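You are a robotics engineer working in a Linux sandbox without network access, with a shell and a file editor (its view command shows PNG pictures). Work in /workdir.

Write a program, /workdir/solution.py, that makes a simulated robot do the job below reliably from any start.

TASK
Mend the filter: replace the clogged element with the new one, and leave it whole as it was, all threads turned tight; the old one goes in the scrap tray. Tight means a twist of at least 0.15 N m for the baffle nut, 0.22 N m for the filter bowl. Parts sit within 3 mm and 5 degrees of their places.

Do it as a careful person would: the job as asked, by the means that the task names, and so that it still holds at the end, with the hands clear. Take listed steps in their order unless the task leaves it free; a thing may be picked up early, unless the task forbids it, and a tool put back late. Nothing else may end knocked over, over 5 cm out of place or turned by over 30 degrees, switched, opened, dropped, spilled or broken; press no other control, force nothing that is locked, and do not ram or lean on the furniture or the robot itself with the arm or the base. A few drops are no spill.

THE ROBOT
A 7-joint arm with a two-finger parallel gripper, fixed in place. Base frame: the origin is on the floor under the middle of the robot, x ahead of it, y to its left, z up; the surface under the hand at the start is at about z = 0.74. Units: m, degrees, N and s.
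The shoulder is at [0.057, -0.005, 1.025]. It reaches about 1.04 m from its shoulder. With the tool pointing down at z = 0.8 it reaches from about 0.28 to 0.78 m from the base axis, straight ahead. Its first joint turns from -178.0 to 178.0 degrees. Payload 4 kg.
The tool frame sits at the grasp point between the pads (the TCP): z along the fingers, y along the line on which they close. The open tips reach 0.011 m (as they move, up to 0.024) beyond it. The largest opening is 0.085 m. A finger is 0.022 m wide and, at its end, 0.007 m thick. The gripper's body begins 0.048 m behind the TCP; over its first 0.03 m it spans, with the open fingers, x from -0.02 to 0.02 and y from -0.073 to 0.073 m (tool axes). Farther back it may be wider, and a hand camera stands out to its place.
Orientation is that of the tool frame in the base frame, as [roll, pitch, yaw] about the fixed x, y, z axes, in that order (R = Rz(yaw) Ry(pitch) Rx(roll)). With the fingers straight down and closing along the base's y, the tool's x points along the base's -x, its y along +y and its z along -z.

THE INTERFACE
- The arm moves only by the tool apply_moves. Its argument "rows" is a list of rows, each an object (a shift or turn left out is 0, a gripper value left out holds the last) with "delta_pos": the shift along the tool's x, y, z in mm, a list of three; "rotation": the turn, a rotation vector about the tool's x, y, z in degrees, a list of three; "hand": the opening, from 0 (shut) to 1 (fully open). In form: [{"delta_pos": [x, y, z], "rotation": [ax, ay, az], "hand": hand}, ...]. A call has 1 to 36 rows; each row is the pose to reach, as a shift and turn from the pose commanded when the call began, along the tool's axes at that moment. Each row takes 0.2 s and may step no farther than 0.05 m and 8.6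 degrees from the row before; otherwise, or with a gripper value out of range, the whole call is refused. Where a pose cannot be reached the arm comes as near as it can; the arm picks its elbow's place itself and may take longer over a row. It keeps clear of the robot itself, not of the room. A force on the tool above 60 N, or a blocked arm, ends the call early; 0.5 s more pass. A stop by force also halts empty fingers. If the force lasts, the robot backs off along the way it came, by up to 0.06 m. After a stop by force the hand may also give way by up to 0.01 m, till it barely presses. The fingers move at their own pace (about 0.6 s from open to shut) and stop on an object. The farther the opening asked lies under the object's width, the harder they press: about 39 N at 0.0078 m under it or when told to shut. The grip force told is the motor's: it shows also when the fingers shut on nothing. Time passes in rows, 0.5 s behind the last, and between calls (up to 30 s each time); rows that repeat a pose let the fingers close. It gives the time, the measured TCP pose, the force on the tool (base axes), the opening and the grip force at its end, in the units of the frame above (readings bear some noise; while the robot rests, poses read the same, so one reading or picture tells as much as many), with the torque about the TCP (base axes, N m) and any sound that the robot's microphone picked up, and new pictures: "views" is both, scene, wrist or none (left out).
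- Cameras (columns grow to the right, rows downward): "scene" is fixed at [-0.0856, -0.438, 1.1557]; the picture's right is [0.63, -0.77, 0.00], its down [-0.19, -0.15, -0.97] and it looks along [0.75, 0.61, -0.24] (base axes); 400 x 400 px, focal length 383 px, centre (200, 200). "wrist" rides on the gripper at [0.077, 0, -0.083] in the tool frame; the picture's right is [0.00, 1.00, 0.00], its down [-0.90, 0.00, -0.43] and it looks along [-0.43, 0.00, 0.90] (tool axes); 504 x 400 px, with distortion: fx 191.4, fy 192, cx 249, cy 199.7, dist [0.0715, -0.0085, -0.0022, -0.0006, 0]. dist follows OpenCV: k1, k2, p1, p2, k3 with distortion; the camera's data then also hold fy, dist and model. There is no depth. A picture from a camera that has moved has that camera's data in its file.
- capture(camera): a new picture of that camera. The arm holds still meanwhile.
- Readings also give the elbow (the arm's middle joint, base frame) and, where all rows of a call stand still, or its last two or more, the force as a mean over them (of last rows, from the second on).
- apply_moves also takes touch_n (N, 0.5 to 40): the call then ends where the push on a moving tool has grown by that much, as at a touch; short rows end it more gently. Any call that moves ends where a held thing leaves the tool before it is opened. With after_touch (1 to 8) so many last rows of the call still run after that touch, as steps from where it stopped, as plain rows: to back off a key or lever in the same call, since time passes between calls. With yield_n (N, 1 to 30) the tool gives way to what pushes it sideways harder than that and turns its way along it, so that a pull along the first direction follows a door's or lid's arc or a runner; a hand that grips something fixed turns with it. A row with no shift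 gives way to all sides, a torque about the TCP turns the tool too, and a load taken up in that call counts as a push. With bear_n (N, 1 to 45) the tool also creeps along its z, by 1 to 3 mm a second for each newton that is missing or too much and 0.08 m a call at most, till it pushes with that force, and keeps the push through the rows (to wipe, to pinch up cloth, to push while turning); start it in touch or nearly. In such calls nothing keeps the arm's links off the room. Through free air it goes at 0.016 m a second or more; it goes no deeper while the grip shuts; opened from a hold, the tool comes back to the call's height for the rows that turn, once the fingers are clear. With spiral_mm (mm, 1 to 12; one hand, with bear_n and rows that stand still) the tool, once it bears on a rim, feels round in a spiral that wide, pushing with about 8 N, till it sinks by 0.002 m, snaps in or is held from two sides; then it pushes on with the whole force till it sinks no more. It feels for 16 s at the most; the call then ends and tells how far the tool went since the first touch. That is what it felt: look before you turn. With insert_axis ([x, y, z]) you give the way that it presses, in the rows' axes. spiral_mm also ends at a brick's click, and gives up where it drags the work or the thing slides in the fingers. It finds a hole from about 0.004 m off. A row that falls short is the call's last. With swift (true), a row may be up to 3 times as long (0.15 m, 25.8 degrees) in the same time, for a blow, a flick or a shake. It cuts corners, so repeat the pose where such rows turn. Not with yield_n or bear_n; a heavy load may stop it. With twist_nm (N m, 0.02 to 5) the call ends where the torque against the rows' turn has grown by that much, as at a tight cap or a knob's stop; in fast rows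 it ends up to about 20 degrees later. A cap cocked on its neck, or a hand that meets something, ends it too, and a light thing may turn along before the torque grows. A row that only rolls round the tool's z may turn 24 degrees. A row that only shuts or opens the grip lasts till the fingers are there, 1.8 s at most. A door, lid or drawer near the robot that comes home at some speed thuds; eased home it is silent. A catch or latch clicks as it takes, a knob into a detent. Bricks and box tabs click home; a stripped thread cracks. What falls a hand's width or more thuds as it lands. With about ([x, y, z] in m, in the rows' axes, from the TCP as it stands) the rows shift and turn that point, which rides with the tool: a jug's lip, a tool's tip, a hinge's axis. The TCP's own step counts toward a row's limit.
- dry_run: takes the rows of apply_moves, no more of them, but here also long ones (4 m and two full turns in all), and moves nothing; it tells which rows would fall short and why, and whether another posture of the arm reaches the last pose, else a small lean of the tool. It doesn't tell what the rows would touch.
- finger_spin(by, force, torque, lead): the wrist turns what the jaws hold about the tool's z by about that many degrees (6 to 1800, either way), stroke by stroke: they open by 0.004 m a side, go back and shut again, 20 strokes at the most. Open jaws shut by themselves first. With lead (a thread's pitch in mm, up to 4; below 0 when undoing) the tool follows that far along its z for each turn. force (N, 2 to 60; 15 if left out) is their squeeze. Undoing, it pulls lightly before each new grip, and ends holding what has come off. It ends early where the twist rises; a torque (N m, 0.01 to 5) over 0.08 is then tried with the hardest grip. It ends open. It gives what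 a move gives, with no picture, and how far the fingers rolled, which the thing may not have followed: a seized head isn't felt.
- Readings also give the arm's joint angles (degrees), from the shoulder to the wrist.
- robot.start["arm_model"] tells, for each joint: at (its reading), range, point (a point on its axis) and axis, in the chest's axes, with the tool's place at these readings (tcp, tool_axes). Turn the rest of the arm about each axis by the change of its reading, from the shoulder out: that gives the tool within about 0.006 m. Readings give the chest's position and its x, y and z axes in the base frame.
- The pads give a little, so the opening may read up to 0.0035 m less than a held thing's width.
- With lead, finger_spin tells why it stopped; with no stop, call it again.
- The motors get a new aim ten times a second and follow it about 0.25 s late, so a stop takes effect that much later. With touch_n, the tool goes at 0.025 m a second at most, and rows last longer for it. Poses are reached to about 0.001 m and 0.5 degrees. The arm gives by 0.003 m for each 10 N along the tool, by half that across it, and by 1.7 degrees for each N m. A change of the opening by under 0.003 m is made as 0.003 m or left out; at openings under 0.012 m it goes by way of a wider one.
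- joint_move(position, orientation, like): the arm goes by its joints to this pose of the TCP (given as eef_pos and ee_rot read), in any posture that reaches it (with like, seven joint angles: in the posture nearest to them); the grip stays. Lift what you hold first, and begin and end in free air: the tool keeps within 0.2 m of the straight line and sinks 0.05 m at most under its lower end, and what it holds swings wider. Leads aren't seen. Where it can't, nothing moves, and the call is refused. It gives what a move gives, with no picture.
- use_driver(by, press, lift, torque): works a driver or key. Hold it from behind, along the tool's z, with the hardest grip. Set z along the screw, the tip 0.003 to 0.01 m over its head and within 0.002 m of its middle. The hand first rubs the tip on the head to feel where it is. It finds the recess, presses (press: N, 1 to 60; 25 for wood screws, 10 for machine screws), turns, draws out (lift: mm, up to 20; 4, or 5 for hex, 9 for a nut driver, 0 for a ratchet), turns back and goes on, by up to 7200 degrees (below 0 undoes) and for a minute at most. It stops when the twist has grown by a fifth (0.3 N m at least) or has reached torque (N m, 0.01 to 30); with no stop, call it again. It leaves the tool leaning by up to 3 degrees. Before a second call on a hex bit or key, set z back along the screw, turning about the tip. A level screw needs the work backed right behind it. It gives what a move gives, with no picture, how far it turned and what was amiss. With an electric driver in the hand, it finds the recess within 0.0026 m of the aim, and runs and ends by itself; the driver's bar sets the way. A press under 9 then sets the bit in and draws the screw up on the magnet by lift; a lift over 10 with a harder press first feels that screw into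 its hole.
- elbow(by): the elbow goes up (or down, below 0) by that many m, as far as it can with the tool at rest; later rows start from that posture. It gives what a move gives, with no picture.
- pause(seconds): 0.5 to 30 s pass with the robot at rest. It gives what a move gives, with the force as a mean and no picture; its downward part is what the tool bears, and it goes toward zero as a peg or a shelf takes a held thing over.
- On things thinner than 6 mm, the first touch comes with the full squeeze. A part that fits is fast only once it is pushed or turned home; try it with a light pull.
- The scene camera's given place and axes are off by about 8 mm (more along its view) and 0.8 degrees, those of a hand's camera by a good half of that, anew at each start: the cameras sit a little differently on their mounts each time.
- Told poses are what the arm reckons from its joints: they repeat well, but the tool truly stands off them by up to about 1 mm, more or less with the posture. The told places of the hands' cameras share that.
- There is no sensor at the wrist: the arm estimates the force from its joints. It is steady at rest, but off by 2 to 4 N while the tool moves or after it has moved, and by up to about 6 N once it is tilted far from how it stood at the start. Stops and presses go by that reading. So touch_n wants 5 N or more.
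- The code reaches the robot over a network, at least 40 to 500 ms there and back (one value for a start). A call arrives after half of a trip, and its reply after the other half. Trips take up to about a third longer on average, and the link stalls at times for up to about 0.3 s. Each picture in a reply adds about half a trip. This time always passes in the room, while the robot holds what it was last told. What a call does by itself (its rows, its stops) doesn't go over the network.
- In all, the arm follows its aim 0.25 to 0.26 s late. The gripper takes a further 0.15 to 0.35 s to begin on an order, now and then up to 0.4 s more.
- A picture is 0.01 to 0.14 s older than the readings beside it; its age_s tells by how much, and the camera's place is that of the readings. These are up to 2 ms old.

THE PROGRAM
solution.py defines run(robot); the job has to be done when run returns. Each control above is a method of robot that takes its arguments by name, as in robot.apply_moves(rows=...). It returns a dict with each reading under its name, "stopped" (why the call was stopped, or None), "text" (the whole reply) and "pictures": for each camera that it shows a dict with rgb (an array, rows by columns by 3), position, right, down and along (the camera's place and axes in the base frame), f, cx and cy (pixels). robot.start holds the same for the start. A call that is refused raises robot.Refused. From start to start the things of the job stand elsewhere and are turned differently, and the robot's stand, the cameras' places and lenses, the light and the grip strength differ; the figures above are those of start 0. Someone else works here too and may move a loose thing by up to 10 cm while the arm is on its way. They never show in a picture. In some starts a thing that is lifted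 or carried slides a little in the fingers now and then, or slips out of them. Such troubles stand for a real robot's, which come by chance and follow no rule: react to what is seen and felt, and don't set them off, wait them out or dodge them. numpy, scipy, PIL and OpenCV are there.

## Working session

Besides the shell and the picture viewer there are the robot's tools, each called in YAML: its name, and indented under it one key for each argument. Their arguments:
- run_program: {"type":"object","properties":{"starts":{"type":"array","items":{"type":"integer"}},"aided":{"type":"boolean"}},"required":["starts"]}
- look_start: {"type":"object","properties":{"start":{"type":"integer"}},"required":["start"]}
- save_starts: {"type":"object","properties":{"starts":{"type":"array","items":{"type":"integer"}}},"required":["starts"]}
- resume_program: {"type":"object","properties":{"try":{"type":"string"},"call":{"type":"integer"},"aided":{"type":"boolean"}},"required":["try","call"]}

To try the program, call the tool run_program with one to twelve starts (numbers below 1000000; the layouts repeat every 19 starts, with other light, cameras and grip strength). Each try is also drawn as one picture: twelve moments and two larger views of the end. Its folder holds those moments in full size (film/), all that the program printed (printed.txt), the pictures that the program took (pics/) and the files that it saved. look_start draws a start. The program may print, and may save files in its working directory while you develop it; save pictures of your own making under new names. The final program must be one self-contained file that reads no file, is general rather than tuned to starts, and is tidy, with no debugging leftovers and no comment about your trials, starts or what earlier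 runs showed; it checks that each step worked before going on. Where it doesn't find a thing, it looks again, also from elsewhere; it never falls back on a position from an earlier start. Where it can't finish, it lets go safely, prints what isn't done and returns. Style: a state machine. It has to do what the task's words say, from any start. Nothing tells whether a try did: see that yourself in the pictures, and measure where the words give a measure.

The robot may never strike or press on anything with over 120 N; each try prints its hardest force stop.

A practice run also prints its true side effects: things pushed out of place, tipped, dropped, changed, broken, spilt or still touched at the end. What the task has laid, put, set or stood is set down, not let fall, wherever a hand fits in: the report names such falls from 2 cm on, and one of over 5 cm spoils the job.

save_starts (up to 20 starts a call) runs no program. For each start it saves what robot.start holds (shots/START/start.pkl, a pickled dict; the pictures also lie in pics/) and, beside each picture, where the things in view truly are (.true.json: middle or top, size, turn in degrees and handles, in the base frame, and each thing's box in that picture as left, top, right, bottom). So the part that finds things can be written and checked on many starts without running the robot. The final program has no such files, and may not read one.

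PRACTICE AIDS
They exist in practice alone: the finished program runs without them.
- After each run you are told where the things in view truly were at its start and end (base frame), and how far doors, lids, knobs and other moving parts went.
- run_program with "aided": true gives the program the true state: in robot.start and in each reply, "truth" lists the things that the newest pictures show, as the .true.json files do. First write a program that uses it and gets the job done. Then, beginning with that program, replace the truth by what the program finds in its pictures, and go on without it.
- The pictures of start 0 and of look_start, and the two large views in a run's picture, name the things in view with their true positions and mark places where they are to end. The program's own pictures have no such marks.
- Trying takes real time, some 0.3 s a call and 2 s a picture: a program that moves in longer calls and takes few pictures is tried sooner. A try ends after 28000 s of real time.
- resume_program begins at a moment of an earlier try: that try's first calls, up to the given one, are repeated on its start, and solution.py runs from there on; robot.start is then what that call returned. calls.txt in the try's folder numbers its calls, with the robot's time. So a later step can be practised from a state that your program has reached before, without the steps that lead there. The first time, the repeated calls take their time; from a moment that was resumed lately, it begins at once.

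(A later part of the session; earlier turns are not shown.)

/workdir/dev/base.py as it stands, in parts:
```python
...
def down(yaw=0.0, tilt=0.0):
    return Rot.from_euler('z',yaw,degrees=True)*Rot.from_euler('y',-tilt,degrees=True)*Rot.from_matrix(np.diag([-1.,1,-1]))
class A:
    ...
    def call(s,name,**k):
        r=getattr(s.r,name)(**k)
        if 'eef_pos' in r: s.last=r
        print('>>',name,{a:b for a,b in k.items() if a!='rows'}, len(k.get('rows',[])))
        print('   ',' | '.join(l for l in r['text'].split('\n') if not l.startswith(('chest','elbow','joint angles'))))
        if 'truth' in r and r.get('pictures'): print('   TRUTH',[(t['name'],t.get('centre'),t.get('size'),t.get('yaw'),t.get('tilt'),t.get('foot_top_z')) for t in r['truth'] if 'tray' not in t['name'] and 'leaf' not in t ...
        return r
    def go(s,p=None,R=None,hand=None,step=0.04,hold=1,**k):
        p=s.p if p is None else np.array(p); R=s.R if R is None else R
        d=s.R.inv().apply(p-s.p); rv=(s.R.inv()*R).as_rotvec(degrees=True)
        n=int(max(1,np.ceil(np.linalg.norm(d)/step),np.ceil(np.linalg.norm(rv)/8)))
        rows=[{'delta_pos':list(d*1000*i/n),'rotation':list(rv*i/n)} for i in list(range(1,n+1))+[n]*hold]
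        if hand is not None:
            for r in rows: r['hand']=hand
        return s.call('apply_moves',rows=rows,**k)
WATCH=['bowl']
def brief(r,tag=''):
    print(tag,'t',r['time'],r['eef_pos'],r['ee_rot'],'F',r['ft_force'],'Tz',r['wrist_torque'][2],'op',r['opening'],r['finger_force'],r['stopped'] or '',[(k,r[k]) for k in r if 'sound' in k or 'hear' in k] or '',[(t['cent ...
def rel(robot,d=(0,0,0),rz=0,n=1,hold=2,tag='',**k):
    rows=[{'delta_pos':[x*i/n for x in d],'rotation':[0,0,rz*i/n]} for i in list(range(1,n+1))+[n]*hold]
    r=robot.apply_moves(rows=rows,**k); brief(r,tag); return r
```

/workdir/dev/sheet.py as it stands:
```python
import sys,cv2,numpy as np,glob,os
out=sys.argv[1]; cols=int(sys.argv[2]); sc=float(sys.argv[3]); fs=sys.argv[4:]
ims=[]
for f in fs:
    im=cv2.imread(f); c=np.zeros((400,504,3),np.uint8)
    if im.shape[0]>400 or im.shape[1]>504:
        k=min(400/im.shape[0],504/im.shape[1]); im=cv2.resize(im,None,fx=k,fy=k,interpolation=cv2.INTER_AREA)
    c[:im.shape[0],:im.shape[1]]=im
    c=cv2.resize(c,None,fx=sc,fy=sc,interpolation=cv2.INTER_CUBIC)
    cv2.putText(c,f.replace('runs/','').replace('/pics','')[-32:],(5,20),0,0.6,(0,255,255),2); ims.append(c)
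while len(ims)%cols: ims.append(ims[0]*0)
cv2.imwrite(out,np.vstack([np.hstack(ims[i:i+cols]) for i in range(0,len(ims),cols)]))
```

resume_program:
  try: "009_start0"
  call: 141
  aided: true

```text
start 0: the program ran to its end; ended at 459 s after 22 calls; force stops 0; side effects: filter baffle is still touched; picture: runs/010_start0/film.png
truly, at the start (base frame, m): element middle [0.545, 0.258, 0.765], turned 107.0 degrees; filter bowl middle [0.618, -0.148, 0.846], turned -90.0 degrees; scrap tray top [0.583, 0.096, 0.744], turned -171.0 degrees; scrap tray middle [0.583, 0.096, 0.757], turned -171.0 degrees
truly, at the end (base frame, m): element middle [0.629, 0.278, 0.765], turned 107.0 degrees; baffle nut middle [0.618, -0.148, 0.857], turned -149.0 degrees; filter bowl middle [0.549, -0.28, 0.793], turned -171.0 degrees; clogged element middle [0.583, 0.096, 0.769], turned -90.0 degrees; air filter leaflet middle [0.805, -0.097, 0.873], turned -100.0 degrees; scrap tray middle [0.583, 0.096, 0.757], turned -171.0 degrees
]
 t 428.5 [0.6177, -0.1471, 0.8699] [179.8, -0.1, -179.7] F [1.7, -0.9, 1.7] Tz -0.01 op 0.0212 0.0   [([0.629, 0.278, 0.765], 107.0, 0), ([0.583, 0.096, 0.769], -90.0, 0)]
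 t 432.2 [0.6185, -0.1484, 0.8303] [179.8, -0.1, -179.7] F [1.7, -1.4, -0.5] Tz -0.09 op 0.0212 0.0   [([0.629, 0.278, 0.765], 107.0, 0), ([0.583, 0.096, 0.769], -90.0, 0)]
 t 433.6 [0.6185, -0.1484, 0.8303] [179.8, -0.1, -179.7] F [1.7, -1.2, -0.4] Tz -0.11 op 0.0599 0.2   [([0.629, 0.278, 0.765], 107.0, 0), ([0.583, 0.096, 0.769], -90.0, 0)]
 t 435.1 [0.6182, -0.1476, 0.92] [179.9, 0.0, -179.7] F [1.3, -0.7, -1.5] Tz -0.04 op 0.0599 0.2   [([0.629, 0.278, 0.765], 107.0, 0), ([0.583, 0.096, 0.769], -90.0, 0)]
 t 436.7 [0.4998, -0.1611, 0.92] [-179.9, 0.0, -179.8] F [2.7, 0.7, -1.0] Tz 0.07 op 0.0599 0.1   [([0.5, -0.161, 0.75], 150.0, 0)]
 t 438.5 [0.4993, -0.1607, 0.7998] [-179.9, -0.1, 179.7] F [0.6, -0.7, -0.9] Tz 0.0 op 0.0599 0.1   [([0.5, -0.161, 0.75], 150.0, 0)]
 t 440.2 [0.5001, -0.1611, 0.7699] [-180.0, -0.1, 179.7] F [2.0, -1.0, -1.8] Tz -0.11 op 0.0599 0.1   [([0.5, -0.161, 0.75], 150.0, 0)]
 t 441.6 [0.5001, -0.1613, 0.7701] [-179.9, -0.1, -179.9] F [2.0, -1.3, -1.7] Tz 0.05 op 0.0268 38.7   [([0.5, -0.162, 0.75], 150.0, 0)]
 t 443.3 [0.4999, -0.1614, 0.9104] [-179.9, -0.1, -179.9] F [0.8, 0.2, -0.2] Tz -0.08 op 0.0268 38.8   [([0.5, -0.162, 0.891], 150.0, 0)]
 t 445.0 [0.6174, -0.1481, 0.91] [179.9, 0.2, 179.7] F [0.0, -1.7, -1.7] Tz 0.17 op 0.0268 38.3   [([0.618, -0.149, 0.89], 149.0, 0)]
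 t 446.9 [0.6189, -0.148, 0.8952] [179.9, 0.2, -179.8] F [0.9, -1.6, -0.7] Tz 0.11 op 0.0268 39.0   [([0.619, -0.149, 0.875], 150.0, 0)]
 t 449.6 [0.6185, -0.1476, 0.8832] [179.9, 0.3, -179.8] F [-0.9, -0.9, 1.4] Tz -0.13 op 0.0268 38.6 stopped in row 10: the force on the tool changed by as much as was asked; the commanded pose now lies on the row's line, as far along as the tool got  [([0.619, -0.148, 0.863], 150.0, 0)]
push t 450.9 [0.6183, -0.1479, 0.8822] [179.9, 0.2, -179.8] F [-2.0, -0.4, 3.5] Tz -0.12 op 0.0268 39.8   [([0.619, -0.148, 0.862], 150.0, 0)]
turn t 453.3 [0.6178, -0.1472, 0.8782] [179.9, -0.4, 79.6] F [-1.7, -1.1, -4.9] Tz -0.04 op 0.0272 38.9   [([0.618, -0.148, 0.858], 50.0, 0)]
turn t 455.9 [0.6183, -0.148, 0.8778] [-179.8, -0.1, -20.0] F [0.8, -0.7, -5.8] Tz -0.16 op 0.0272 39.5   [([0.618, -0.148, 0.857], -49.0, 0)]
turn t 458.6 [0.6174, -0.1487, 0.8777] [180.0, -0.1, -120.0] F [-1.0, -2.1, -4.0] Tz -0.09 op 0.0272 38.9   [([0.618, -0.148, 0.857], -149.0, 0)]
```

```bash
cd /workdir; d=$(ls -d runs/* | tail -1); sed -n 7,10p $d/printed.txt; tail -1 $d/calls.txt;  python3 dev/sheet.py dev/s.png 4 1.0 $(ls $d/pics/*.png | tail -n 12 | head -8)
```

```text
 t 428.5 [0.6177, -0.1471, 0.8699] [179.8, -0.1, -179.7] F [1.7, -0.9, 1.7] Tz -0.01 op 0.0212 0.0   [([0.629, 0.278, 0.765], 107.0, 0), ([0.583, 0.096, 0.769], -90.0, 0)]
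 t 432.2 [0.6185, -0.1484, 0.8303] [179.8, -0.1, -179.7] F [1.7, -1.4, -0.5] Tz -0.09 op 0.0212 0.0   [([0.629, 0.278, 0.765], 107.0, 0), ([0.583, 0.096, 0.769], -90.0, 0)]
 t 433.6 [0.6185, -0.1484, 0.8303] [179.8, -0.1, -179.7] F [1.7, -1.2, -0.4] Tz -0.11 op 0.0599 0.2   [([0.629, 0.278, 0.765], 107.0, 0), ([0.583, 0.096, 0.769], -90.0, 0)]
 t 435.1 [0.6182, -0.1476, 0.92] [179.9, 0.0, -179.7] F [1.3, -0.7, -1.5] Tz -0.04 op 0.0599 0.2   [([0.629, 0.278, 0.765], 107.0, 0), ([0.583, 0.096, 0.769], -90.0, 0)]
163 458.6 s apply_moves
```

View /workdir/dev/s.png

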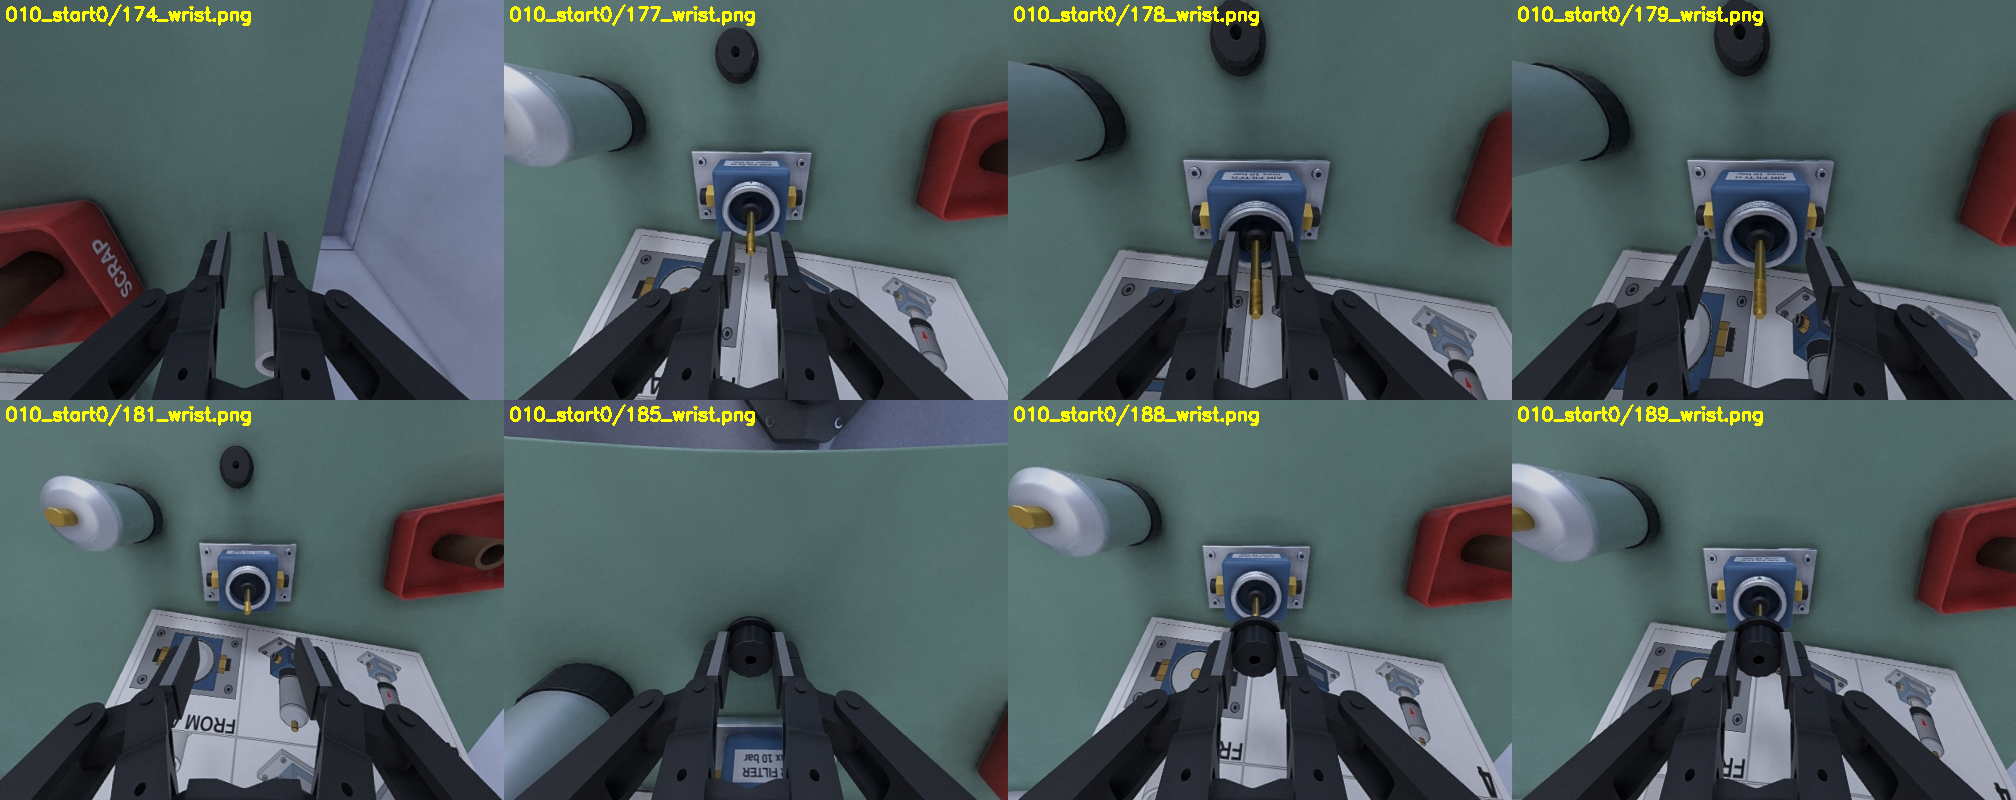

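```bash
cd /workdir; cat dev/base.py > solution.py; cat >> solution.py <<'E'
def run(robot):
    WATCH[:]=['element']
    a=A(robot)
    a.call=lambda name,**k: (setattr(a,'last',getattr(robot,name)(**k)), brief(a.last), a.last)[-1]
    r=a.go([0.545,0.258,0.92],down(0),views='wrist')
    r=a.go([0.545,0.258,0.87],views='wrist',hold=2)
    e=[t['centre'] for t in r['truth'] if t['name']=='element'][0]
    r=a.go([e[0],e[1],0.84],views='wrist',hold=2)
    e=[t['centre'] for t in r['truth'] if t['name']=='element'][0]
    a.go([e[0],e[1],0.84],hold=2)
    a.go([e[0],e[1],0.79],down(0),step=0.02,views='wrist',hold=2)
    brief(robot.apply_moves(rows=[{'hand':0.25}],views='wrist'))
    a.go([e[0],e[1],0.93])
    a.go([0.618,-0.148,0.93],down(0),hold=2)
    a.go([0.618,-0.148,0.87],down(0),step=0.01,views='wrist',hold=2)
    a.go([0.618,-0.148,0.83],touch_n=8,step=0.003,views='wrist')
    a.go(hand=0.7,hold=0,views='wrist')
    a.go([0.618,-0.148,0.92],views='wrist')
    WATCH[:]=['nut']
    a.go([0.50,-0.161,0.92],down(0))
    a.go([0.50,-0.161,0.80],down(0),hold=2)
    a.go([0.50,-0.161,0.77],down(0),step=0.01,hold=2)
    brief(robot.apply_moves(rows=[{'hand':0.0}],views='wrist'))
    a.go([0.50,-0.161,0.91])
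    a.go([0.618,-0.148,0.91],down(0),hold=2)
    a.go([0.618,-0.148,0.895],down(0),step=0.005,hold=2,views='wrist')
    a.go([0.618,-0.148,0.865],touch_n=6,step=0.002,views='wrist')
    rel(robot,(0,0,3),tag='push',views='wrist')
    for i in range(5):
        r=rel(robot,(0,0,1*20/360),rz=20,n=2,twist_nm=0.4,tag='turn')
    r=rel(robot,(0,0,2),rz=200,n=10,twist_nm=0.4,views='wrist',tag='turn')
    for k in range(8):
        robot.apply_moves(rows=[{'hand':0.5}])
        rel(robot,rz=-300,n=14,tag='back')
        robot.apply_moves(rows=[{'hand':0.0}])
        r=rel(robot,(0,0,300/360),rz=300,n=30,twist_nm=0.2,views='wrist',tag='turn')
        if r['stopped']: break
E
```

```text
(no output)
```

resume_program:
  try: "009_start0"
  call: 141
  aided: true

```text
start 0: the program ran to its end; ended at 562 s after 51 calls; force stops 0; side effects: filter baffle is still touched; picture: runs/011_start0/film.png
truly, at the start (base frame, m): element middle [0.545, 0.258, 0.765], turned 107.0 degrees; filter bowl middle [0.618, -0.148, 0.846], turned -90.0 degrees; scrap tray top [0.583, 0.096, 0.744], turned -171.0 degrees; scrap tray middle [0.583, 0.096, 0.757], turned -171.0 degrees
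truly, at the end (base frame, m): element middle [0.618, -0.148, 0.817], turned 119.0 degrees; baffle nut middle [0.618, -0.148, 0.854], turned 62.0 degrees; filter bowl middle [0.549, -0.28, 0.793], turned -171.0 degrees; clogged element middle [0.583, 0.096, 0.769], turned -90.0 degrees; air filter leaflet middle [0.805, -0.097, 0.873], turned -100.0 degrees; scrap tray middle [0.583, 0.096, 0.757], turned -171.0 degrees
6.3 [0.6182, -0.1483, 0.8826] [-179.9, -0.2, 140.4] F [1.8, -0.5, 0.0] Tz -0.16 op 0.0268 38.7   [([0.618, -0.149, 0.863], 110.0, 0)]
turn t 458.1 [0.6185, -0.1483, 0.8825] [-179.9, -0.4, 120.6] F [0.5, 0.1, 3.0] Tz -0.04 op 0.0268 39.1   [([0.618, -0.149, 0.863], 91.0, 1)]
turn t 459.6 [0.6181, -0.1484, 0.8826] [-179.9, -0.1, 100.2] F [-0.4, -1.5, -1.1] Tz -0.08 op 0.0268 38.8   [([0.618, -0.149, 0.863], 70.0, 0)]
turn t 461.0 [0.6181, -0.1483, 0.8826] [-179.8, -0.2, 80.5] F [0.1, -0.9, -1.1] Tz -0.03 op 0.0268 38.8   [([0.618, -0.149, 0.863], 50.0, 1)]
turn t 464.5 [0.6178, -0.1483, 0.8805] [-180.0, -0.1, -119.8] F [-1.8, 0.4, -0.2] Tz -0.11 op 0.0268 39.0   [([0.619, -0.148, 0.862], -150.0, 0)]
back t 471.1 [0.6185, -0.1488, 0.8802] [-179.9, -0.2, -179.7] F [0.7, -0.1, 0.3] Tz -0.03 op 0.0432 0.1   [([0.618, -0.148, 0.858], -151.0, 0)]
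turn t 480.4 [0.6177, -0.1475, 0.8793] [179.9, 0.4, -120.0] F [-1.9, 2.0, 0.6] Tz -0.1 op 0.0272 39.2   [([0.618, -0.148, 0.857], -91.0, 0)]
back t 487.8 [0.6178, -0.1485, 0.8793] [179.8, 0.0, -179.7] F [2.4, 0.7, -0.1] Tz -0.16 op 0.0419 0.1   [([0.618, -0.148, 0.857], -91.0, 0)]
turn t 496.9 [0.6178, -0.1477, 0.8782] [180.0, 0.2, -120.0] F [-0.2, 0.4, -0.1] Tz -0.12 op 0.0272 38.8   [([0.618, -0.148, 0.856], -31.0, 0)]
back t 504.4 [0.6181, -0.1485, 0.8783] [179.8, -0.1, 180.0] F [1.0, -1.2, -0.4] Tz 0.09 op 0.0432 0.1   [([0.618, -0.148, 0.856], -31.0, 0)]
turn t 513.8 [0.6179, -0.148, 0.8775] [-180.0, 0.3, -119.8] F [-2.9, 2.6, -1.3] Tz -0.03 op 0.0272 38.8   [([0.618, -0.148, 0.855], 30.0, 0)]
back t 521.3 [0.6179, -0.1482, 0.8775] [179.8, 0.0, -179.7] F [1.3, -1.2, -1.5] Tz -0.12 op 0.0419 0.1   [([0.618, -0.148, 0.855], 29.0, 0)]
turn t 532.1 [0.6178, -0.1478, 0.8763] [-180.0, 0.1, -119.9] F [-2.9, 0.6, 2.2] Tz 0.02 op 0.0272 38.8   [([0.618, -0.148, 0.855], 89.0, 0)]
back t 539.6 [0.6186, -0.1488, 0.8762] [179.7, -0.1, 180.0] F [0.4, -1.1, -0.4] Tz 0.01 op 0.0419 0.0   [([0.618, -0.148, 0.855], 89.0, 0)]
turn t 548.4 [0.618, -0.1474, 0.8753] [179.7, 0.2, -120.0] F [-0.2, 1.7, -0.6] Tz 0.0 op 0.0272 38.6   [([0.618, -0.148, 0.854], 149.0, 0)]
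back t 555.9 [0.618, -0.1487, 0.8753] [179.7, -0.2, -179.7] F [1.2, -0.2, 0.7] Tz -0.24 op 0.0419 0.1   [([0.618, -0.148, 0.854], 149.0, 0)]
turn t 561.6 [0.6185, -0.1473, 0.8755] [179.7, -0.4, 92.8] F [2.3, -0.1, -0.1] Tz 0.03 op 0.0272 38.7 stopped in row 10: the torque grew by the amount asked; the commanded pose is now the measured one  [([0.618, -0.148, 0.854], 62.0, 0)]
```

```bash
cd /workdir; d=$(ls -d runs/* | tail -1); head -26 $d/printed.txt | cut -c1-260; tail -1 $d/calls.txt
```

```text
 t 416.3 [0.5444, 0.2582, 0.9198] [179.9, -0.1, -179.8] F [0.9, -0.1, -1.0] Tz 0.02 op 0.0599 0.0   [([0.545, 0.258, 0.765], 107.0, 0), ([0.583, 0.096, 0.769], -90.0, 0)]
 t 417.9 [0.5447, 0.2572, 0.8701] [179.9, -0.1, -179.8] F [1.1, 0.0, 0.4] Tz 0.05 op 0.0599 0.0   [([0.545, 0.258, 0.765], 107.0, 0), ([0.583, 0.096, 0.769], -90.0, 0)]
 t 419.2 [0.545, 0.2578, 0.8403] [179.9, -0.1, -179.8] F [0.1, -0.9, 1.3] Tz 0.03 op 0.0599 0.1   [([0.624, 0.277, 0.765], 108.0, 0), ([0.583, 0.096, 0.769], -90.0, 0)]
 t 420.9 [0.6242, 0.2764, 0.8398] [179.9, -0.1, -179.8] F [1.2, -0.2, 1.0] Tz -0.11 op 0.0599 0.0   [([0.629, 0.278, 0.765], 107.0, 0), ([0.583, 0.096, 0.769], -90.0, 0)]
 t 422.6 [0.6243, 0.2773, 0.7901] [-179.7, 0.2, 179.8] F [2.1, -1.4, -1.0] Tz 0.09 op 0.0599 0.0   [([0.629, 0.278, 0.765], 107.0, 0), ([0.583, 0.096, 0.769], -90.0, 0)]
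 t 424.7 [0.6244, 0.2774, 0.7904] [-179.7, 0.2, 179.8] F [2.3, -1.3, -1.0] Tz 0.07 op 0.0301 38.6   [([0.629, 0.276, 0.765], 108.0, 0), ([0.583, 0.096, 0.769], -90.0, 0)]
 t 426.5 [0.6239, 0.2771, 0.9307] [-179.7, 0.2, 179.8] F [1.6, -1.0, -2.2] Tz -0.06 op 0.0301 38.5   [([0.628, 0.276, 0.905], 108.0, 0), ([0.583, 0.096, 0.769], -90.0, 0)]
 t 429.7 [0.6189, -0.1484, 0.9289] [-179.9, -0.1, 180.0] F [0.9, -0.4, -1.0] Tz 0.13 op 0.0292 36.0   [([0.623, -0.149, 0.904], 117.0, 0), ([0.583, 0.096, 0.769], -90.0, 0)]
 t 432.0 [0.6184, -0.1475, 0.8691] [179.7, 0.2, 180.0] F [2.1, -2.5, -0.9] Tz -0.03 op 0.0292 35.7   [([0.622, -0.148, 0.844], 118.0, 1), ([0.583, 0.096, 0.769], -90.0, 0)]
 t 434.3 [0.6185, -0.148, 0.8562] [179.7, 0.2, 180.0] F [2.0, -1.9, 0.9] Tz 0.07 op 0.0292 36.2 stopped in row 8: the force on the tool changed by as much as was asked; the commanded pose now lies on the row's line, as far along as the tool got  [([0.622, -0.1
 t 435.8 [0.6185, -0.1479, 0.8562] [179.7, 0.2, 180.0] F [2.1, -2.0, 0.7] Tz 0.06 op 0.0599 0.0   [([0.624, -0.148, 0.83], 118.0, 4), ([0.583, 0.096, 0.769], -90.0, 0)]
 t 437.1 [0.6177, -0.1474, 0.9206] [179.8, 0.3, 180.0] F [3.1, -0.1, -1.6] Tz 0.03 op 0.0599 0.1   [([0.624, -0.148, 0.83], 118.0, 4), ([0.583, 0.096, 0.769], -90.0, 0)]
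 t 438.7 [0.4992, -0.1617, 0.9201] [180.0, -0.4, -179.8] F [0.1, -2.0, -1.1] Tz -0.02 op 0.0599 0.1   [([0.5, -0.161, 0.75], 150.0, 0)]
 t 440.5 [0.501, -0.1615, 0.8001] [179.9, 0.1, -179.9] F [0.9, 0.0, 1.1] Tz -0.02 op 0.0599 0.0   [([0.5, -0.161, 0.75], 150.0, 0)]
 t 442.4 [0.5001, -0.1606, 0.7697] [179.9, 0.0, -179.9] F [0.9, 0.5, 0.5] Tz -0.15 op 0.0599 0.1   [([0.5, -0.161, 0.75], 150.0, 0)]
 t 444.4 [0.5001, -0.1604, 0.7695] [179.8, 0.0, 179.8] F [0.8, 1.0, 0.3] Tz -0.15 op 0.0268 38.6   [([0.5, -0.161, 0.75], 150.0, 0)]
 t 446.1 [0.4999, -0.1611, 0.9106] [179.9, 0.0, 179.8] F [1.1, -1.2, -0.3] Tz -0.1 op 0.0268 38.8   [([0.5, -0.161, 0.891], 150.0, 0)]
 t 447.8 [0.6178, -0.1471, 0.9092] [-179.7, 0.1, 179.8] F [1.7, -0.4, 0.8] Tz -0.02 op 0.0268 38.8   [([0.618, -0.148, 0.889], 150.0, 0)]
 t 449.4 [0.6182, -0.1481, 0.8955] [179.9, -0.2, -179.7] F [2.1, 0.7, 0.7] Tz 0.05 op 0.0268 39.1   [([0.619, -0.149, 0.876], 150.0, 0)]
 t 452.0 [0.618, -0.1486, 0.8856] [179.9, -0.3, -179.7] F [0.5, 0.3, 1.1] Tz 0.04 op 0.0268 38.9 stopped in row 9: the force on the tool changed by as much as was asked; the commanded pose now lies on the row's line, as far along as the tool got  [([0.618, -0.
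push t 453.3 [0.6181, -0.1486, 0.8855] [180.0, -0.2, -179.7] F [0.0, 0.2, 5.3] Tz 0.04 op 0.0268 39.1   [([0.618, -0.149, 0.866], 150.0, 0)]
turn t 454.8 [0.6187, -0.1482, 0.8825] [-179.9, -0.2, 160.3] F [-0.1, 0.2, -0.6] Tz -0.08 op 0.0268 39.0   [([0.619, -0.149, 0.863], 130.0, 0)]
turn t 456.3 [0.6182, -0.1483, 0.8826] [-179.9, -0.2, 140.4] F [1.8, -0.5, 0.0] Tz -0.16 op 0.0268 38.7   [([0.618, -0.149, 0.863], 110.0, 0)]
turn t 458.1 [0.6185, -0.1483, 0.8825] [-179.9, -0.4, 120.6] F [0.5, 0.1, 3.0] Tz -0.04 op 0.0268 39.1   [([0.618, -0.149, 0.863], 91.0, 1)]
turn t 459.6 [0.6181, -0.1484, 0.8826] [-179.9, -0.1, 100.2] F [-0.4, -1.5, -1.1] Tz -0.08 op 0.0268 38.8   [([0.618, -0.149, 0.863], 70.0, 0)]
turn t 461.0 [0.6181, -0.1483, 0.8826] [-179.8, -0.2, 80.5] F [0.1, -0.9, -1.1] Tz -0.03 op 0.0268 38.8   [([0.618, -0.149, 0.863], 50.0, 1)]
192 561.6 s apply_moves
```

```bash
cd /workdir; cat dev/base.py > solution.py; cat >> solution.py <<'E'
def run(robot):
    WATCH[:]=['nut']
    r=rel(robot,(0,0,0.5),rz=200,n=20,twist_nm=0.4,views='wrist',tag='turn')
    for k in range(8):
        if r['stopped']: break
        robot.apply_moves(rows=[{'hand':0.5}])
        rel(robot,rz=-280,n=14,tag='back')
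        robot.apply_moves(rows=[{'hand':0.0}])
        r=rel(robot,(0,0,300/360),rz=280,n=28,twist_nm=0.4,views='wrist',tag='turn')
    print(r['text'])
    robot.apply_moves(rows=[{'hand':0.5}])
    rel(robot,rz=-100,n=5,tag='back')
    brief(robot.apply_moves(rows=[{'hand':0.0}]))
    for i in range(14):
        r=rel(robot,rz=2 if i<8 else 5,tag='step',views='wrist' if i%4==3 else 'none')
        if 'crack' in r['text']: print(r['text'])
E
```

```text
(no output)
```

resume_program:
  try: "011_start0"
  call: 192
  aided: true

```text
start 0: the program ran to its end; ended at 614 s after 30 calls; force stops 0; side effects: filter baffle is still touched; picture: runs/012_start0/film.png
truly, at the start (base frame, m): element middle [0.545, 0.258, 0.765], turned 107.0 degrees; filter bowl middle [0.618, -0.148, 0.846], turned -90.0 degrees; scrap tray top [0.583, 0.096, 0.744], turned -171.0 degrees; scrap tray middle [0.583, 0.096, 0.757], turned -171.0 degrees
truly, at the end (base frame, m): element middle [0.618, -0.148, 0.817], turned 99.0 degrees; baffle nut middle [0.618, -0.148, 0.852], turned 116.0 degrees; filter bowl middle [0.549, -0.28, 0.793], turned -171.0 degrees; clogged element middle [0.583, 0.096, 0.769], turned -90.0 degrees; scrap tray top [0.583, 0.096, 0.744], turned -171.0 degrees; air filter leaflet middle [0.805, -0.097, 0.873], turned -100.0 degrees; scrap tray middle [0.583, 0.096, 0.757], turned -171.0 degrees
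bout the tool's z of: [340.0, -80.0]
chest position: [-0.0001, -0.0003, 1.0246]
chest axes: [[1.0, 0.0, 0.0], [0.0, 1.0, 0.0], [0.0, 0.0, 1.0]]
stopped in row 10: the torque grew by the amount asked; the commanded pose is now the measured one
back t 594.7 [0.6166, -0.1476, 0.8707] [179.7, 0.6, -155.4] F [0.4, -0.4, -1.3] Tz -0.19 op 0.0425 0.2   [([0.618, -0.148, 0.852], 126.0, 0)]
 t 595.9 [0.6171, -0.1483, 0.8707] [179.9, 0.6, -155.5] F [2.9, -2.2, -1.2] Tz -0.11 op 0.0281 39.0   [([0.618, -0.148, 0.852], 126.0, 0)]
step t 597.2 [0.617, -0.1482, 0.8707] [180.0, 0.8, -156.7] F [4.6, -3.2, -0.7] Tz 0.22 op 0.0281 38.5   [([0.618, -0.148, 0.852], 126.0, 0)]
step t 598.5 [0.6172, -0.148, 0.8706] [-179.9, 0.7, -158.8] F [3.8, -3.5, -0.4] Tz 0.22 op 0.0281 39.0   [([0.618, -0.148, 0.852], 125.0, 0)]
step t 599.7 [0.6173, -0.1479, 0.8705] [-179.9, 0.7, -160.7] F [3.5, -2.6, -0.4] Tz 0.3 op 0.0281 38.9   [([0.618, -0.148, 0.852], 125.0, 0)]
step t 601.0 [0.6175, -0.1478, 0.8706] [179.9, 0.6, -162.9] F [4.8, -3.0, -0.7] Tz 0.28 op 0.0281 39.4   [([0.618, -0.148, 0.852], 125.0, 0)]
step t 602.3 [0.6177, -0.1477, 0.8706] [180.0, 0.7, -164.8] F [4.5, -2.9, -0.4] Tz 0.17 op 0.0281 38.8   [([0.618, -0.148, 0.852], 125.0, 0)]
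step t 603.5 [0.6179, -0.1476, 0.8706] [180.0, 0.8, -166.7] F [6.7, -1.8, 0.4] Tz 0.37 op 0.0275 38.9   [([0.618, -0.148, 0.852], 125.0, 0)]
step t 604.8 [0.6179, -0.1477, 0.8706] [179.8, 0.6, -168.8] F [5.5, -0.6, -0.3] Tz 0.06 op 0.0275 39.0   [([0.618, -0.148, 0.852], 125.0, 0)]
step t 606.1 [0.6183, -0.1477, 0.8706] [179.8, 0.7, -170.9] F [6.2, -1.7, 0.0] Tz 0.16 op 0.0275 39.2   [([0.618, -0.148, 0.852], 125.0, 0)]
step t 607.4 [0.618, -0.1477, 0.8706] [179.9, 0.6, -175.6] F [3.6, -2.4, -0.8] Tz 0.31 op 0.0268 38.7   [([0.618, -0.148, 0.852], 124.0, 0)]
step t 608.7 [0.6178, -0.1477, 0.8707] [179.8, 0.6, 179.6] F [4.3, -3.7, 0.0] Tz 0.66 op 0.0272 38.6   [([0.618, -0.148, 0.852], 121.0, 0)]
step t 610.0 [0.6175, -0.1475, 0.8707] [179.7, 0.5, 174.8] F [4.0, -2.6, 0.0] Tz 0.58 op 0.0272 38.7   [([0.618, -0.148, 0.852], 118.0, 0)]
step t 611.2 [0.6171, -0.1474, 0.8707] [179.6, 0.4, 169.6] F [0.7, -1.1, 0.7] Tz 0.63 op 0.0275 39.4   [([0.618, -0.148, 0.852], 116.0, 0)]
step t 612.5 [0.617, -0.1471, 0.8706] [179.7, 0.4, 164.2] F [0.0, -0.8, -0.5] Tz 0.39 op 0.0281 39.0   [([0.618, -0.148, 0.852], 116.0, 0)]
step t 613.8 [0.6171, -0.1469, 0.8706] [179.6, 0.1, 159.2] F [-2.1, -0.4, -0.1] Tz 0.27 op 0.0281 38.9   [([0.618, -0.148, 0.852], 116.0, 0)]
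```

```bash
cd /workdir; d=$(ls -d runs/* | tail -1); head -22 $d/printed.txt | cut -c1-260; tail -1 $d/calls.txt
```

```text
turn t 546.8 [0.619, -0.1479, 0.8727] [-179.8, -0.5, -32.0] F [5.6, -0.6, 1.3] Tz -0.07 op 0.0272 39.1   [([0.618, -0.148, 0.854], 57.0, 0)]
back t 553.8 [0.6176, -0.1474, 0.8726] [179.6, 0.5, -155.2] F [2.9, -0.8, -2.4] Tz -0.03 op 0.0432 0.0   [([0.618, -0.148, 0.854], 57.0, 0)]
turn t 562.1 [0.6182, -0.1483, 0.8713] [-179.4, 0.0, -75.7] F [5.6, -2.9, 0.6] Tz 0.05 op 0.0272 38.8   [([0.618, -0.148, 0.853], 136.0, 0)]
back t 569.5 [0.6168, -0.1471, 0.8716] [179.6, 0.6, -155.7] F [-0.4, -2.0, 1.0] Tz 0.03 op 0.0419 0.1   [([0.618, -0.148, 0.853], 136.0, 0)]
turn t 578.1 [0.6184, -0.1486, 0.8708] [-179.6, 0.0, -75.7] F [5.0, -1.7, -1.3] Tz -0.05 op 0.0275 38.7   [([0.618, -0.148, 0.852], -144.0, 0)]
back t 585.7 [0.617, -0.1476, 0.8709] [179.6, 0.7, -155.4] F [0.5, 0.2, -0.7] Tz 0.01 op 0.0425 0.1   [([0.618, -0.148, 0.852], -144.0, 0)]
turn t 590.3 [0.6182, -0.1473, 0.8711] [179.5, 0.0, 118.5] F [3.0, 0.4, -1.0] Tz -0.37 op 0.0275 38.7 stopped in row 10: the torque grew by the amount asked; the commanded pose is now the measured one  [([0.618, -0.148, 0.852], 126.0, 0)]
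time: 590.3
eef_pos: [0.6182, -0.1473, 0.8711]
ee_rot: [179.5, 0.0, 118.5]
ft_force: [3.0, 0.4, -1.0]
wrist_torque: [-0.31, 0.32, -0.37]
opening: 0.0275
finger_force: 38.7
joint angles: [-44.5, 76.5, -94.3, 71.0, 78.5, 97.8, 90.7]
elbow: [0.3421, -0.295, 1.1289]
joints allow a turn about the tool's z of: [340.0, -80.0]
chest position: [-0.0001, -0.0003, 1.0246]
chest axes: [[1.0, 0.0, 0.0], [0.0, 1.0, 0.0], [0.0, 0.0, 1.0]]
stopped in row 10: the torque grew by the amount asked; the commanded pose is now the measured one
back t 594.7 [0.6166, -0.1476, 0.8707] [179.7, 0.6, -155.4] F [0.4, -0.4, -1.3] Tz -0.19 op 0.0425 0.2   [([0.618, -0.148, 0.852], 126.0, 0)]
 t 595.9 [0.6171, -0.1483, 0.8707] [179.9, 0.6, -155.5] F [2.9, -2.2, -1.2] Tz -0.11 op 0.0281 39.0   [([0.618, -0.148, 0.852], 126.0, 0)]
222 613.8 s apply_moves
```

```bash
cd /workdir; cat dev/base.py > solution.py; cat >> solution.py <<'E'
def run(robot):
    WATCH[:]=['nut']
    a=A(robot)
    a.call=lambda name,**k: (setattr(a,'last',getattr(robot,name)(**k)), brief(a.last), a.last)[-1]
    r=rel(robot,rz=120,n=24,tag='over',views='wrist')
    print(r['text'][-300:])
    a.call('apply_moves',rows=[{'hand':1}])
    a.go(a.p+[0,0,0.08])
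    r=a.call('elbow',by=0.2); print(r['joint angles'],r['elbow'])
    r=a.call('joint_move',position=[0.549,-0.28,0.95],orientation=[180,0,160],like=[-25,45,0,70,0,65,150]); print(r['joint angles'],r['elbow'])
    WATCH[:]=['bowl']
    a.go([0.549,-0.28,0.86],down(-20),hold=2,views='wrist')
    a.go([0.549,-0.28,0.81],down(-20),step=0.01,hold=2)
    a.call('apply_moves',rows=[{'hand':0.3}])
    a.go([0.549,-0.28,0.96])
    a.go([0.618,-0.148,0.96],down(-20),hold=2,views='wrist')
    a.go([0.618,-0.148,0.885],down(-20),step=0.01,hold=2,views='wrist')
    a.go([0.618,-0.148,0.855],touch_n=6,step=0.002,views='wrist')
    print(a.last['joint angles'])
    rel(robot,(0,0,2),tag='push')
    for i in range(3):
        r=rel(robot,(0,0,2*20/360),rz=20,n=2,twist_nm=0.4,tag='turn')
    r=rel(robot,(0,0,2*220/360),rz=220,n=11,twist_nm=0.4,views='wrist',tag='turn')
    for k in range(8):
        if r['stopped']: break
        robot.apply_moves(rows=[{'hand':0.8}])
        rel(robot,rz=-280,n=14,tag='back')
        robot.apply_moves(rows=[{'hand':0.3}])
        r=rel(robot,(0,0,2*280/360),rz=280,n=28,twist_nm=0.4,views='wrist',tag='turn')
        print(r['joint angles'])
    robot.apply_moves(rows=[{'hand':0.8}])
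    rel(robot,rz=-60,n=5,tag='back')
    brief(robot.apply_moves(rows=[{'hand':0.3}]))
    for i in range(12):
        r=rel(robot,rz=2 if i<4 else 6,tag='step',views='wrist' if i%4==3 else 'none')
        if 'crack' in r['text']: print(r['text'])
E
```

```text
(no output)
```

resume_program:
  try: "012_start0"
  call: 222
  aided: true

```text
start 0: the program ran to its end; ended at 722 s after 44 calls; force stops 0; side effects: filter bowl is still touched; picture: runs/013_start0/film.png
truly, at the start (base frame, m): element middle [0.545, 0.258, 0.765], turned 107.0 degrees; filter bowl middle [0.618, -0.148, 0.846], turned -90.0 degrees; scrap tray top [0.583, 0.096, 0.744], turned -171.0 degrees; scrap tray middle [0.583, 0.096, 0.757], turned -171.0 degrees
truly, at the end (base frame, m): filter bowl middle [0.618, -0.148, 0.846], turned -171.0 degrees; clogged element middle [0.583, 0.096, 0.769], turned -90.0 degrees; air filter leaflet middle [0.805, -0.097, 0.873], turned -100.0 degrees; scrap tray middle [0.583, 0.096, 0.757], turned -171.0 degrees
54 38.9   [([0.618, -0.148, 0.847], 69.0, 0)]
[-25.6, 47.6, -21.1, 72.1, 17.3, 63.4, -117.3]
back t 693.5 [0.6183, -0.1487, 0.8612] [180.0, -0.3, 159.7] F [0.5, -0.5, 0.0] Tz -0.14 op 0.068 0.0   [([0.618, -0.148, 0.847], 69.0, 0)]
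turn t 700.8 [0.6179, -0.1477, 0.8601] [179.9, 0.0, -81.4] F [0.0, 0.0, -2.3] Tz -0.12 op 0.0533 38.7 stopped in row 25: the torque grew by the amount asked; the commanded pose is now the measured one  [([0.618, -0.148, 0.846], -171.0, 0)]
[-31.1, 50.2, -33.1, 71.8, 27.5, 65.7, -85.0]
back t 704.2 [0.6182, -0.1476, 0.8594] [179.8, 0.0, -20.9] F [1.8, -0.6, -2.6] Tz 0.01 op 0.0684 0.0   [([0.618, -0.148, 0.846], -171.0, 0)]
 t 706.1 [0.6183, -0.1473, 0.8606] [179.8, -0.1, -20.9] F [1.7, -0.2, -1.9] Tz -0.06 op 0.054 38.4   [([0.618, -0.148, 0.846], -171.0, 0)]
step t 707.4 [0.6185, -0.1474, 0.8606] [179.9, -0.1, -21.6] F [2.4, -1.1, -1.8] Tz 0.74 op 0.054 38.8   [([0.618, -0.148, 0.846], -171.0, 0)]
step t 708.6 [0.6191, -0.148, 0.8606] [179.9, -0.1, -23.3] F [3.5, -0.8, -1.4] Tz 0.82 op 0.054 38.5   [([0.618, -0.148, 0.846], -171.0, 0)]
step t 709.9 [0.6185, -0.1478, 0.8605] [180.0, -0.3, -26.0] F [3.9, 0.0, -1.9] Tz 0.52 op 0.054 38.8   [([0.618, -0.148, 0.846], -171.0, 0)]
step t 711.2 [0.6183, -0.1477, 0.8606] [179.8, 0.0, -27.9] F [2.3, -0.6, -1.1] Tz 0.7 op 0.054 39.2   [([0.618, -0.148, 0.846], -171.0, 0)]
step t 712.5 [0.619, -0.1483, 0.8606] [-179.9, -0.1, -34.4] F [3.0, -1.4, -0.8] Tz 0.16 op 0.0533 38.4   [([0.618, -0.148, 0.846], -171.0, 0)]
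step t 713.7 [0.6185, -0.148, 0.8606] [180.0, -0.2, -39.2] F [0.9, -0.9, 2.0] Tz 0.98 op 0.0536 38.9   [([0.618, -0.148, 0.846], -171.0, 0)]
step t 715.0 [0.6176, -0.1471, 0.8604] [179.8, -0.1, -45.8] F [-0.8, -0.3, -0.3] Tz 0.64 op 0.054 38.3   [([0.618, -0.148, 0.846], -171.0, 0)]
step t 716.3 [0.6186, -0.148, 0.8605] [-180.0, -0.1, -52.0] F [2.8, -2.8, -1.3] Tz 0.46 op 0.0536 39.2   [([0.618, -0.148, 0.846], -171.0, 0)]
step t 717.6 [0.6175, -0.1464, 0.8606] [179.9, -0.1, -57.4] F [-1.4, 1.3, 2.4] Tz 0.82 op 0.0533 38.6   [([0.618, -0.148, 0.846], -171.0, 0)]
step t 718.9 [0.6178, -0.1469, 0.8605] [-180.0, -0.1, -63.3] F [0.2, -1.1, 1.4] Tz 0.88 op 0.0536 38.8   [([0.618, -0.148, 0.846], -171.0, 0)]
step t 720.1 [0.6178, -0.1474, 0.8603] [180.0, -0.1, -69.6] F [2.8, -1.6, -0.3] Tz 0.66 op 0.054 39.1   [([0.618, -0.148, 0.846], -171.0, 0)]
step t 721.4 [0.6179, -0.1474, 0.8603] [180.0, 0.0, -76.2] F [0.9, -0.1, 0.0] Tz 0.22 op 0.0536 38.6   [([0.618, -0.148, 0.846], -171.0, 0)]
```

```bash
cd /workdir; d=$(ls -d runs/* | tail -1); head -36 $d/printed.txt | cut -c1-260; tail -1 $d/calls.txt
```

```text
over t 619.6 [0.6174, -0.1482, 0.8703] [179.9, -0.5, 39.2] F [2.7, -1.1, -0.3] Tz -0.02 op 0.0281 38.9   [([0.618, -0.148, 0.852], 115.0, 0)]
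2]
opening: 0.0281
finger_force: 38.9
joint angles: [-44.9, 73.4, -88.8, 71.2, 74.0, 93.7, 12.5]
elbow: [0.336, -0.292, 1.1511]
joints allow a turn about the tool's z of: [260.0, -160.0]
chest position: [-0.0001, -0.0004, 1.0246]
chest axes: [[1.0, 0.0, 0.0], [0.0, 1.0, 0.0001], [0.0, -0.0001, 1.0]]
 t 621.2 [0.617, -0.1477, 0.8701] [179.9, -0.5, 38.4] F [0.4, 0.9, -0.3] Tz -0.08 op 0.0851 0.1   [([0.618, -0.148, 0.852], 115.0, 0)]
 t 622.4 [0.6172, -0.1473, 0.9507] [179.9, -0.5, 38.4] F [-0.4, 0.3, -1.2] Tz -0.17 op 0.0851 0.0   [([0.618, -0.148, 0.852], 115.0, 0)]
 t 625.7 [0.6168, -0.1476, 0.9503] [-180.0, -0.4, 38.4] F [1.8, 0.9, -0.3] Tz 0.04 op 0.0851 0.1   [([0.618, -0.148, 0.852], 115.0, 0)]
[-24.4, 41.9, -19.0, 64.9, 12.8, 74.8, 45.0] [0.312, -0.1211, 1.3388]
 t 633.0 [0.5492, -0.2795, 0.9499] [179.8, 0.0, 160.0] F [0.6, -0.7, -2.8] Tz -0.11 op 0.0851 0.0   [([0.618, -0.148, 0.852], 115.0, 0)]
[-45.7, 42.7, -32.0, 67.6, 21.6, 75.4, 175.2] [0.2529, -0.2071, 1.3359]
 t 634.7 [0.5491, -0.2807, 0.86] [180.0, 0.2, 159.9] F [-2.1, -1.3, -0.4] Tz -0.07 op 0.0851 0.1   [([0.549, -0.28, 0.793], -171.0, 0)]
 t 637.0 [0.5484, -0.28, 0.8099] [-179.8, -0.1, 160.0] F [-0.6, -1.9, -1.9] Tz -0.04 op 0.0851 0.1   [([0.549, -0.28, 0.793], -171.0, 0)]
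 t 638.5 [0.5486, -0.2801, 0.8103] [-179.7, 0.0, 160.0] F [0.0, -1.8, -1.7] Tz 0.01 op 0.0536 38.7   [([0.549, -0.281, 0.794], -171.0, 0)]
 t 640.2 [0.5498, -0.2802, 0.9598] [-179.7, -0.1, 160.0] F [2.1, -0.7, -3.8] Tz 0.03 op 0.0536 37.9   [([0.55, -0.281, 0.943], -171.0, 0)]
 t 642.0 [0.6169, -0.1483, 0.9602] [179.9, 0.1, 160.4] F [0.5, -1.5, -2.6] Tz -0.04 op 0.0536 37.9   [([0.618, -0.149, 0.944], -170.0, 0)]
 t 644.8 [0.6178, -0.1481, 0.8852] [179.9, 0.0, 159.8] F [-0.4, -2.6, -0.9] Tz -0.03 op 0.0536 38.7   [([0.618, -0.149, 0.868], -171.0, 0)]
 t 647.7 [0.6173, -0.1473, 0.8684] [180.0, 0.0, 159.9] F [-0.1, -0.1, 1.2] Tz -0.09 op 0.0536 38.9 stopped in row 11: the force on the tool changed by as much as was asked; the commanded pose now lies on the row's line, as far along as the tool got  [([0.618, 
[-32.5, 50.3, -36.3, 71.5, 29.6, 67.3, 154.9]
push t 649.0 [0.6173, -0.1473, 0.8684] [180.0, 0.0, 159.9] F [-3.1, 1.0, 4.5] Tz -0.1 op 0.0536 38.6   [([0.618, -0.148, 0.852], -171.0, 0)]
turn t 650.5 [0.6174, -0.1472, 0.8683] [-180.0, 0.0, 139.7] F [-2.1, -0.4, 3.7] Tz 0.16 op 0.0536 38.8   [([0.618, -0.148, 0.851], 169.0, 0)]
turn t 652.0 [0.6176, -0.1471, 0.8682] [180.0, -0.1, 119.8] F [-1.5, 2.1, 2.8] Tz -0.05 op 0.0536 38.5   [([0.618, -0.148, 0.851], 149.0, 0)]
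turn t 653.4 [0.6177, -0.147, 0.868] [180.0, -0.1, 100.0] F [-3.8, 1.6, 2.8] Tz 0.01 op 0.0536 38.3   [([0.618, -0.148, 0.851], 129.0, 0)]
turn t 657.7 [0.6174, -0.1485, 0.8665] [180.0, 0.1, -120.3] F [-0.7, -0.6, 2.8] Tz -0.03 op 0.0536 39.0   [([0.618, -0.148, 0.85], -91.0, 0)]
back t 663.7 [0.6182, -0.1478, 0.8648] [179.9, 0.0, 159.7] F [1.1, -1.7, -0.7] Tz -0.06 op 0.068 0.1   [([0.618, -0.148, 0.85], -91.0, 0)]
turn t 671.6 [0.6179, -0.1475, 0.863] [179.9, 0.0, -120.2] F [1.4, -0.9, -0.6] Tz -0.13 op 0.0536 39.1   [([0.618, -0.148, 0.848], -11.0, 0)]
[-17.5, 45.7, -4.9, 72.4, 3.9, 62.1, -107.9]
back t 678.5 [0.6179, -0.1479, 0.8629] [179.9, -0.1, 159.4] F [0.9, -0.1, -0.8] Tz -0.17 op 0.0677 0.0   [([0.618, -0.148, 0.848], -11.0, 0)]
turn t 686.6 [0.6178, -0.1476, 0.8617] [180.0, 0.0, -120.4] F [1.1, -0.7, 1.5] Tz -0.12 op 0.054 38.9   [([0.618, -0.148, 0.847], 69.0, 0)]
[-25.6, 47.6, -21.1, 72.1, 17.3, 63.4, -117.3]
back t 693.5 [0.6183, -0.1487, 0.8612] [180.0, -0.3, 159.7] F [0.5, -0.5, 0.0] Tz -0.14 op 0.068 0.0   [([0.618, -0.148, 0.847], 69.0, 0)]
turn t 700.8 [0.6179, -0.1477, 0.8601] [179.9, 0.0, -81.4] F [0.0, 0.0, -2.3] Tz -0.12 op 0.0533 38.7 stopped in row 25: the torque grew by the amount asked; the commanded pose is now the measured one  [([0.618, -0.148, 0.846], -171.0, 0)]
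266 721.4 s apply_moves
```

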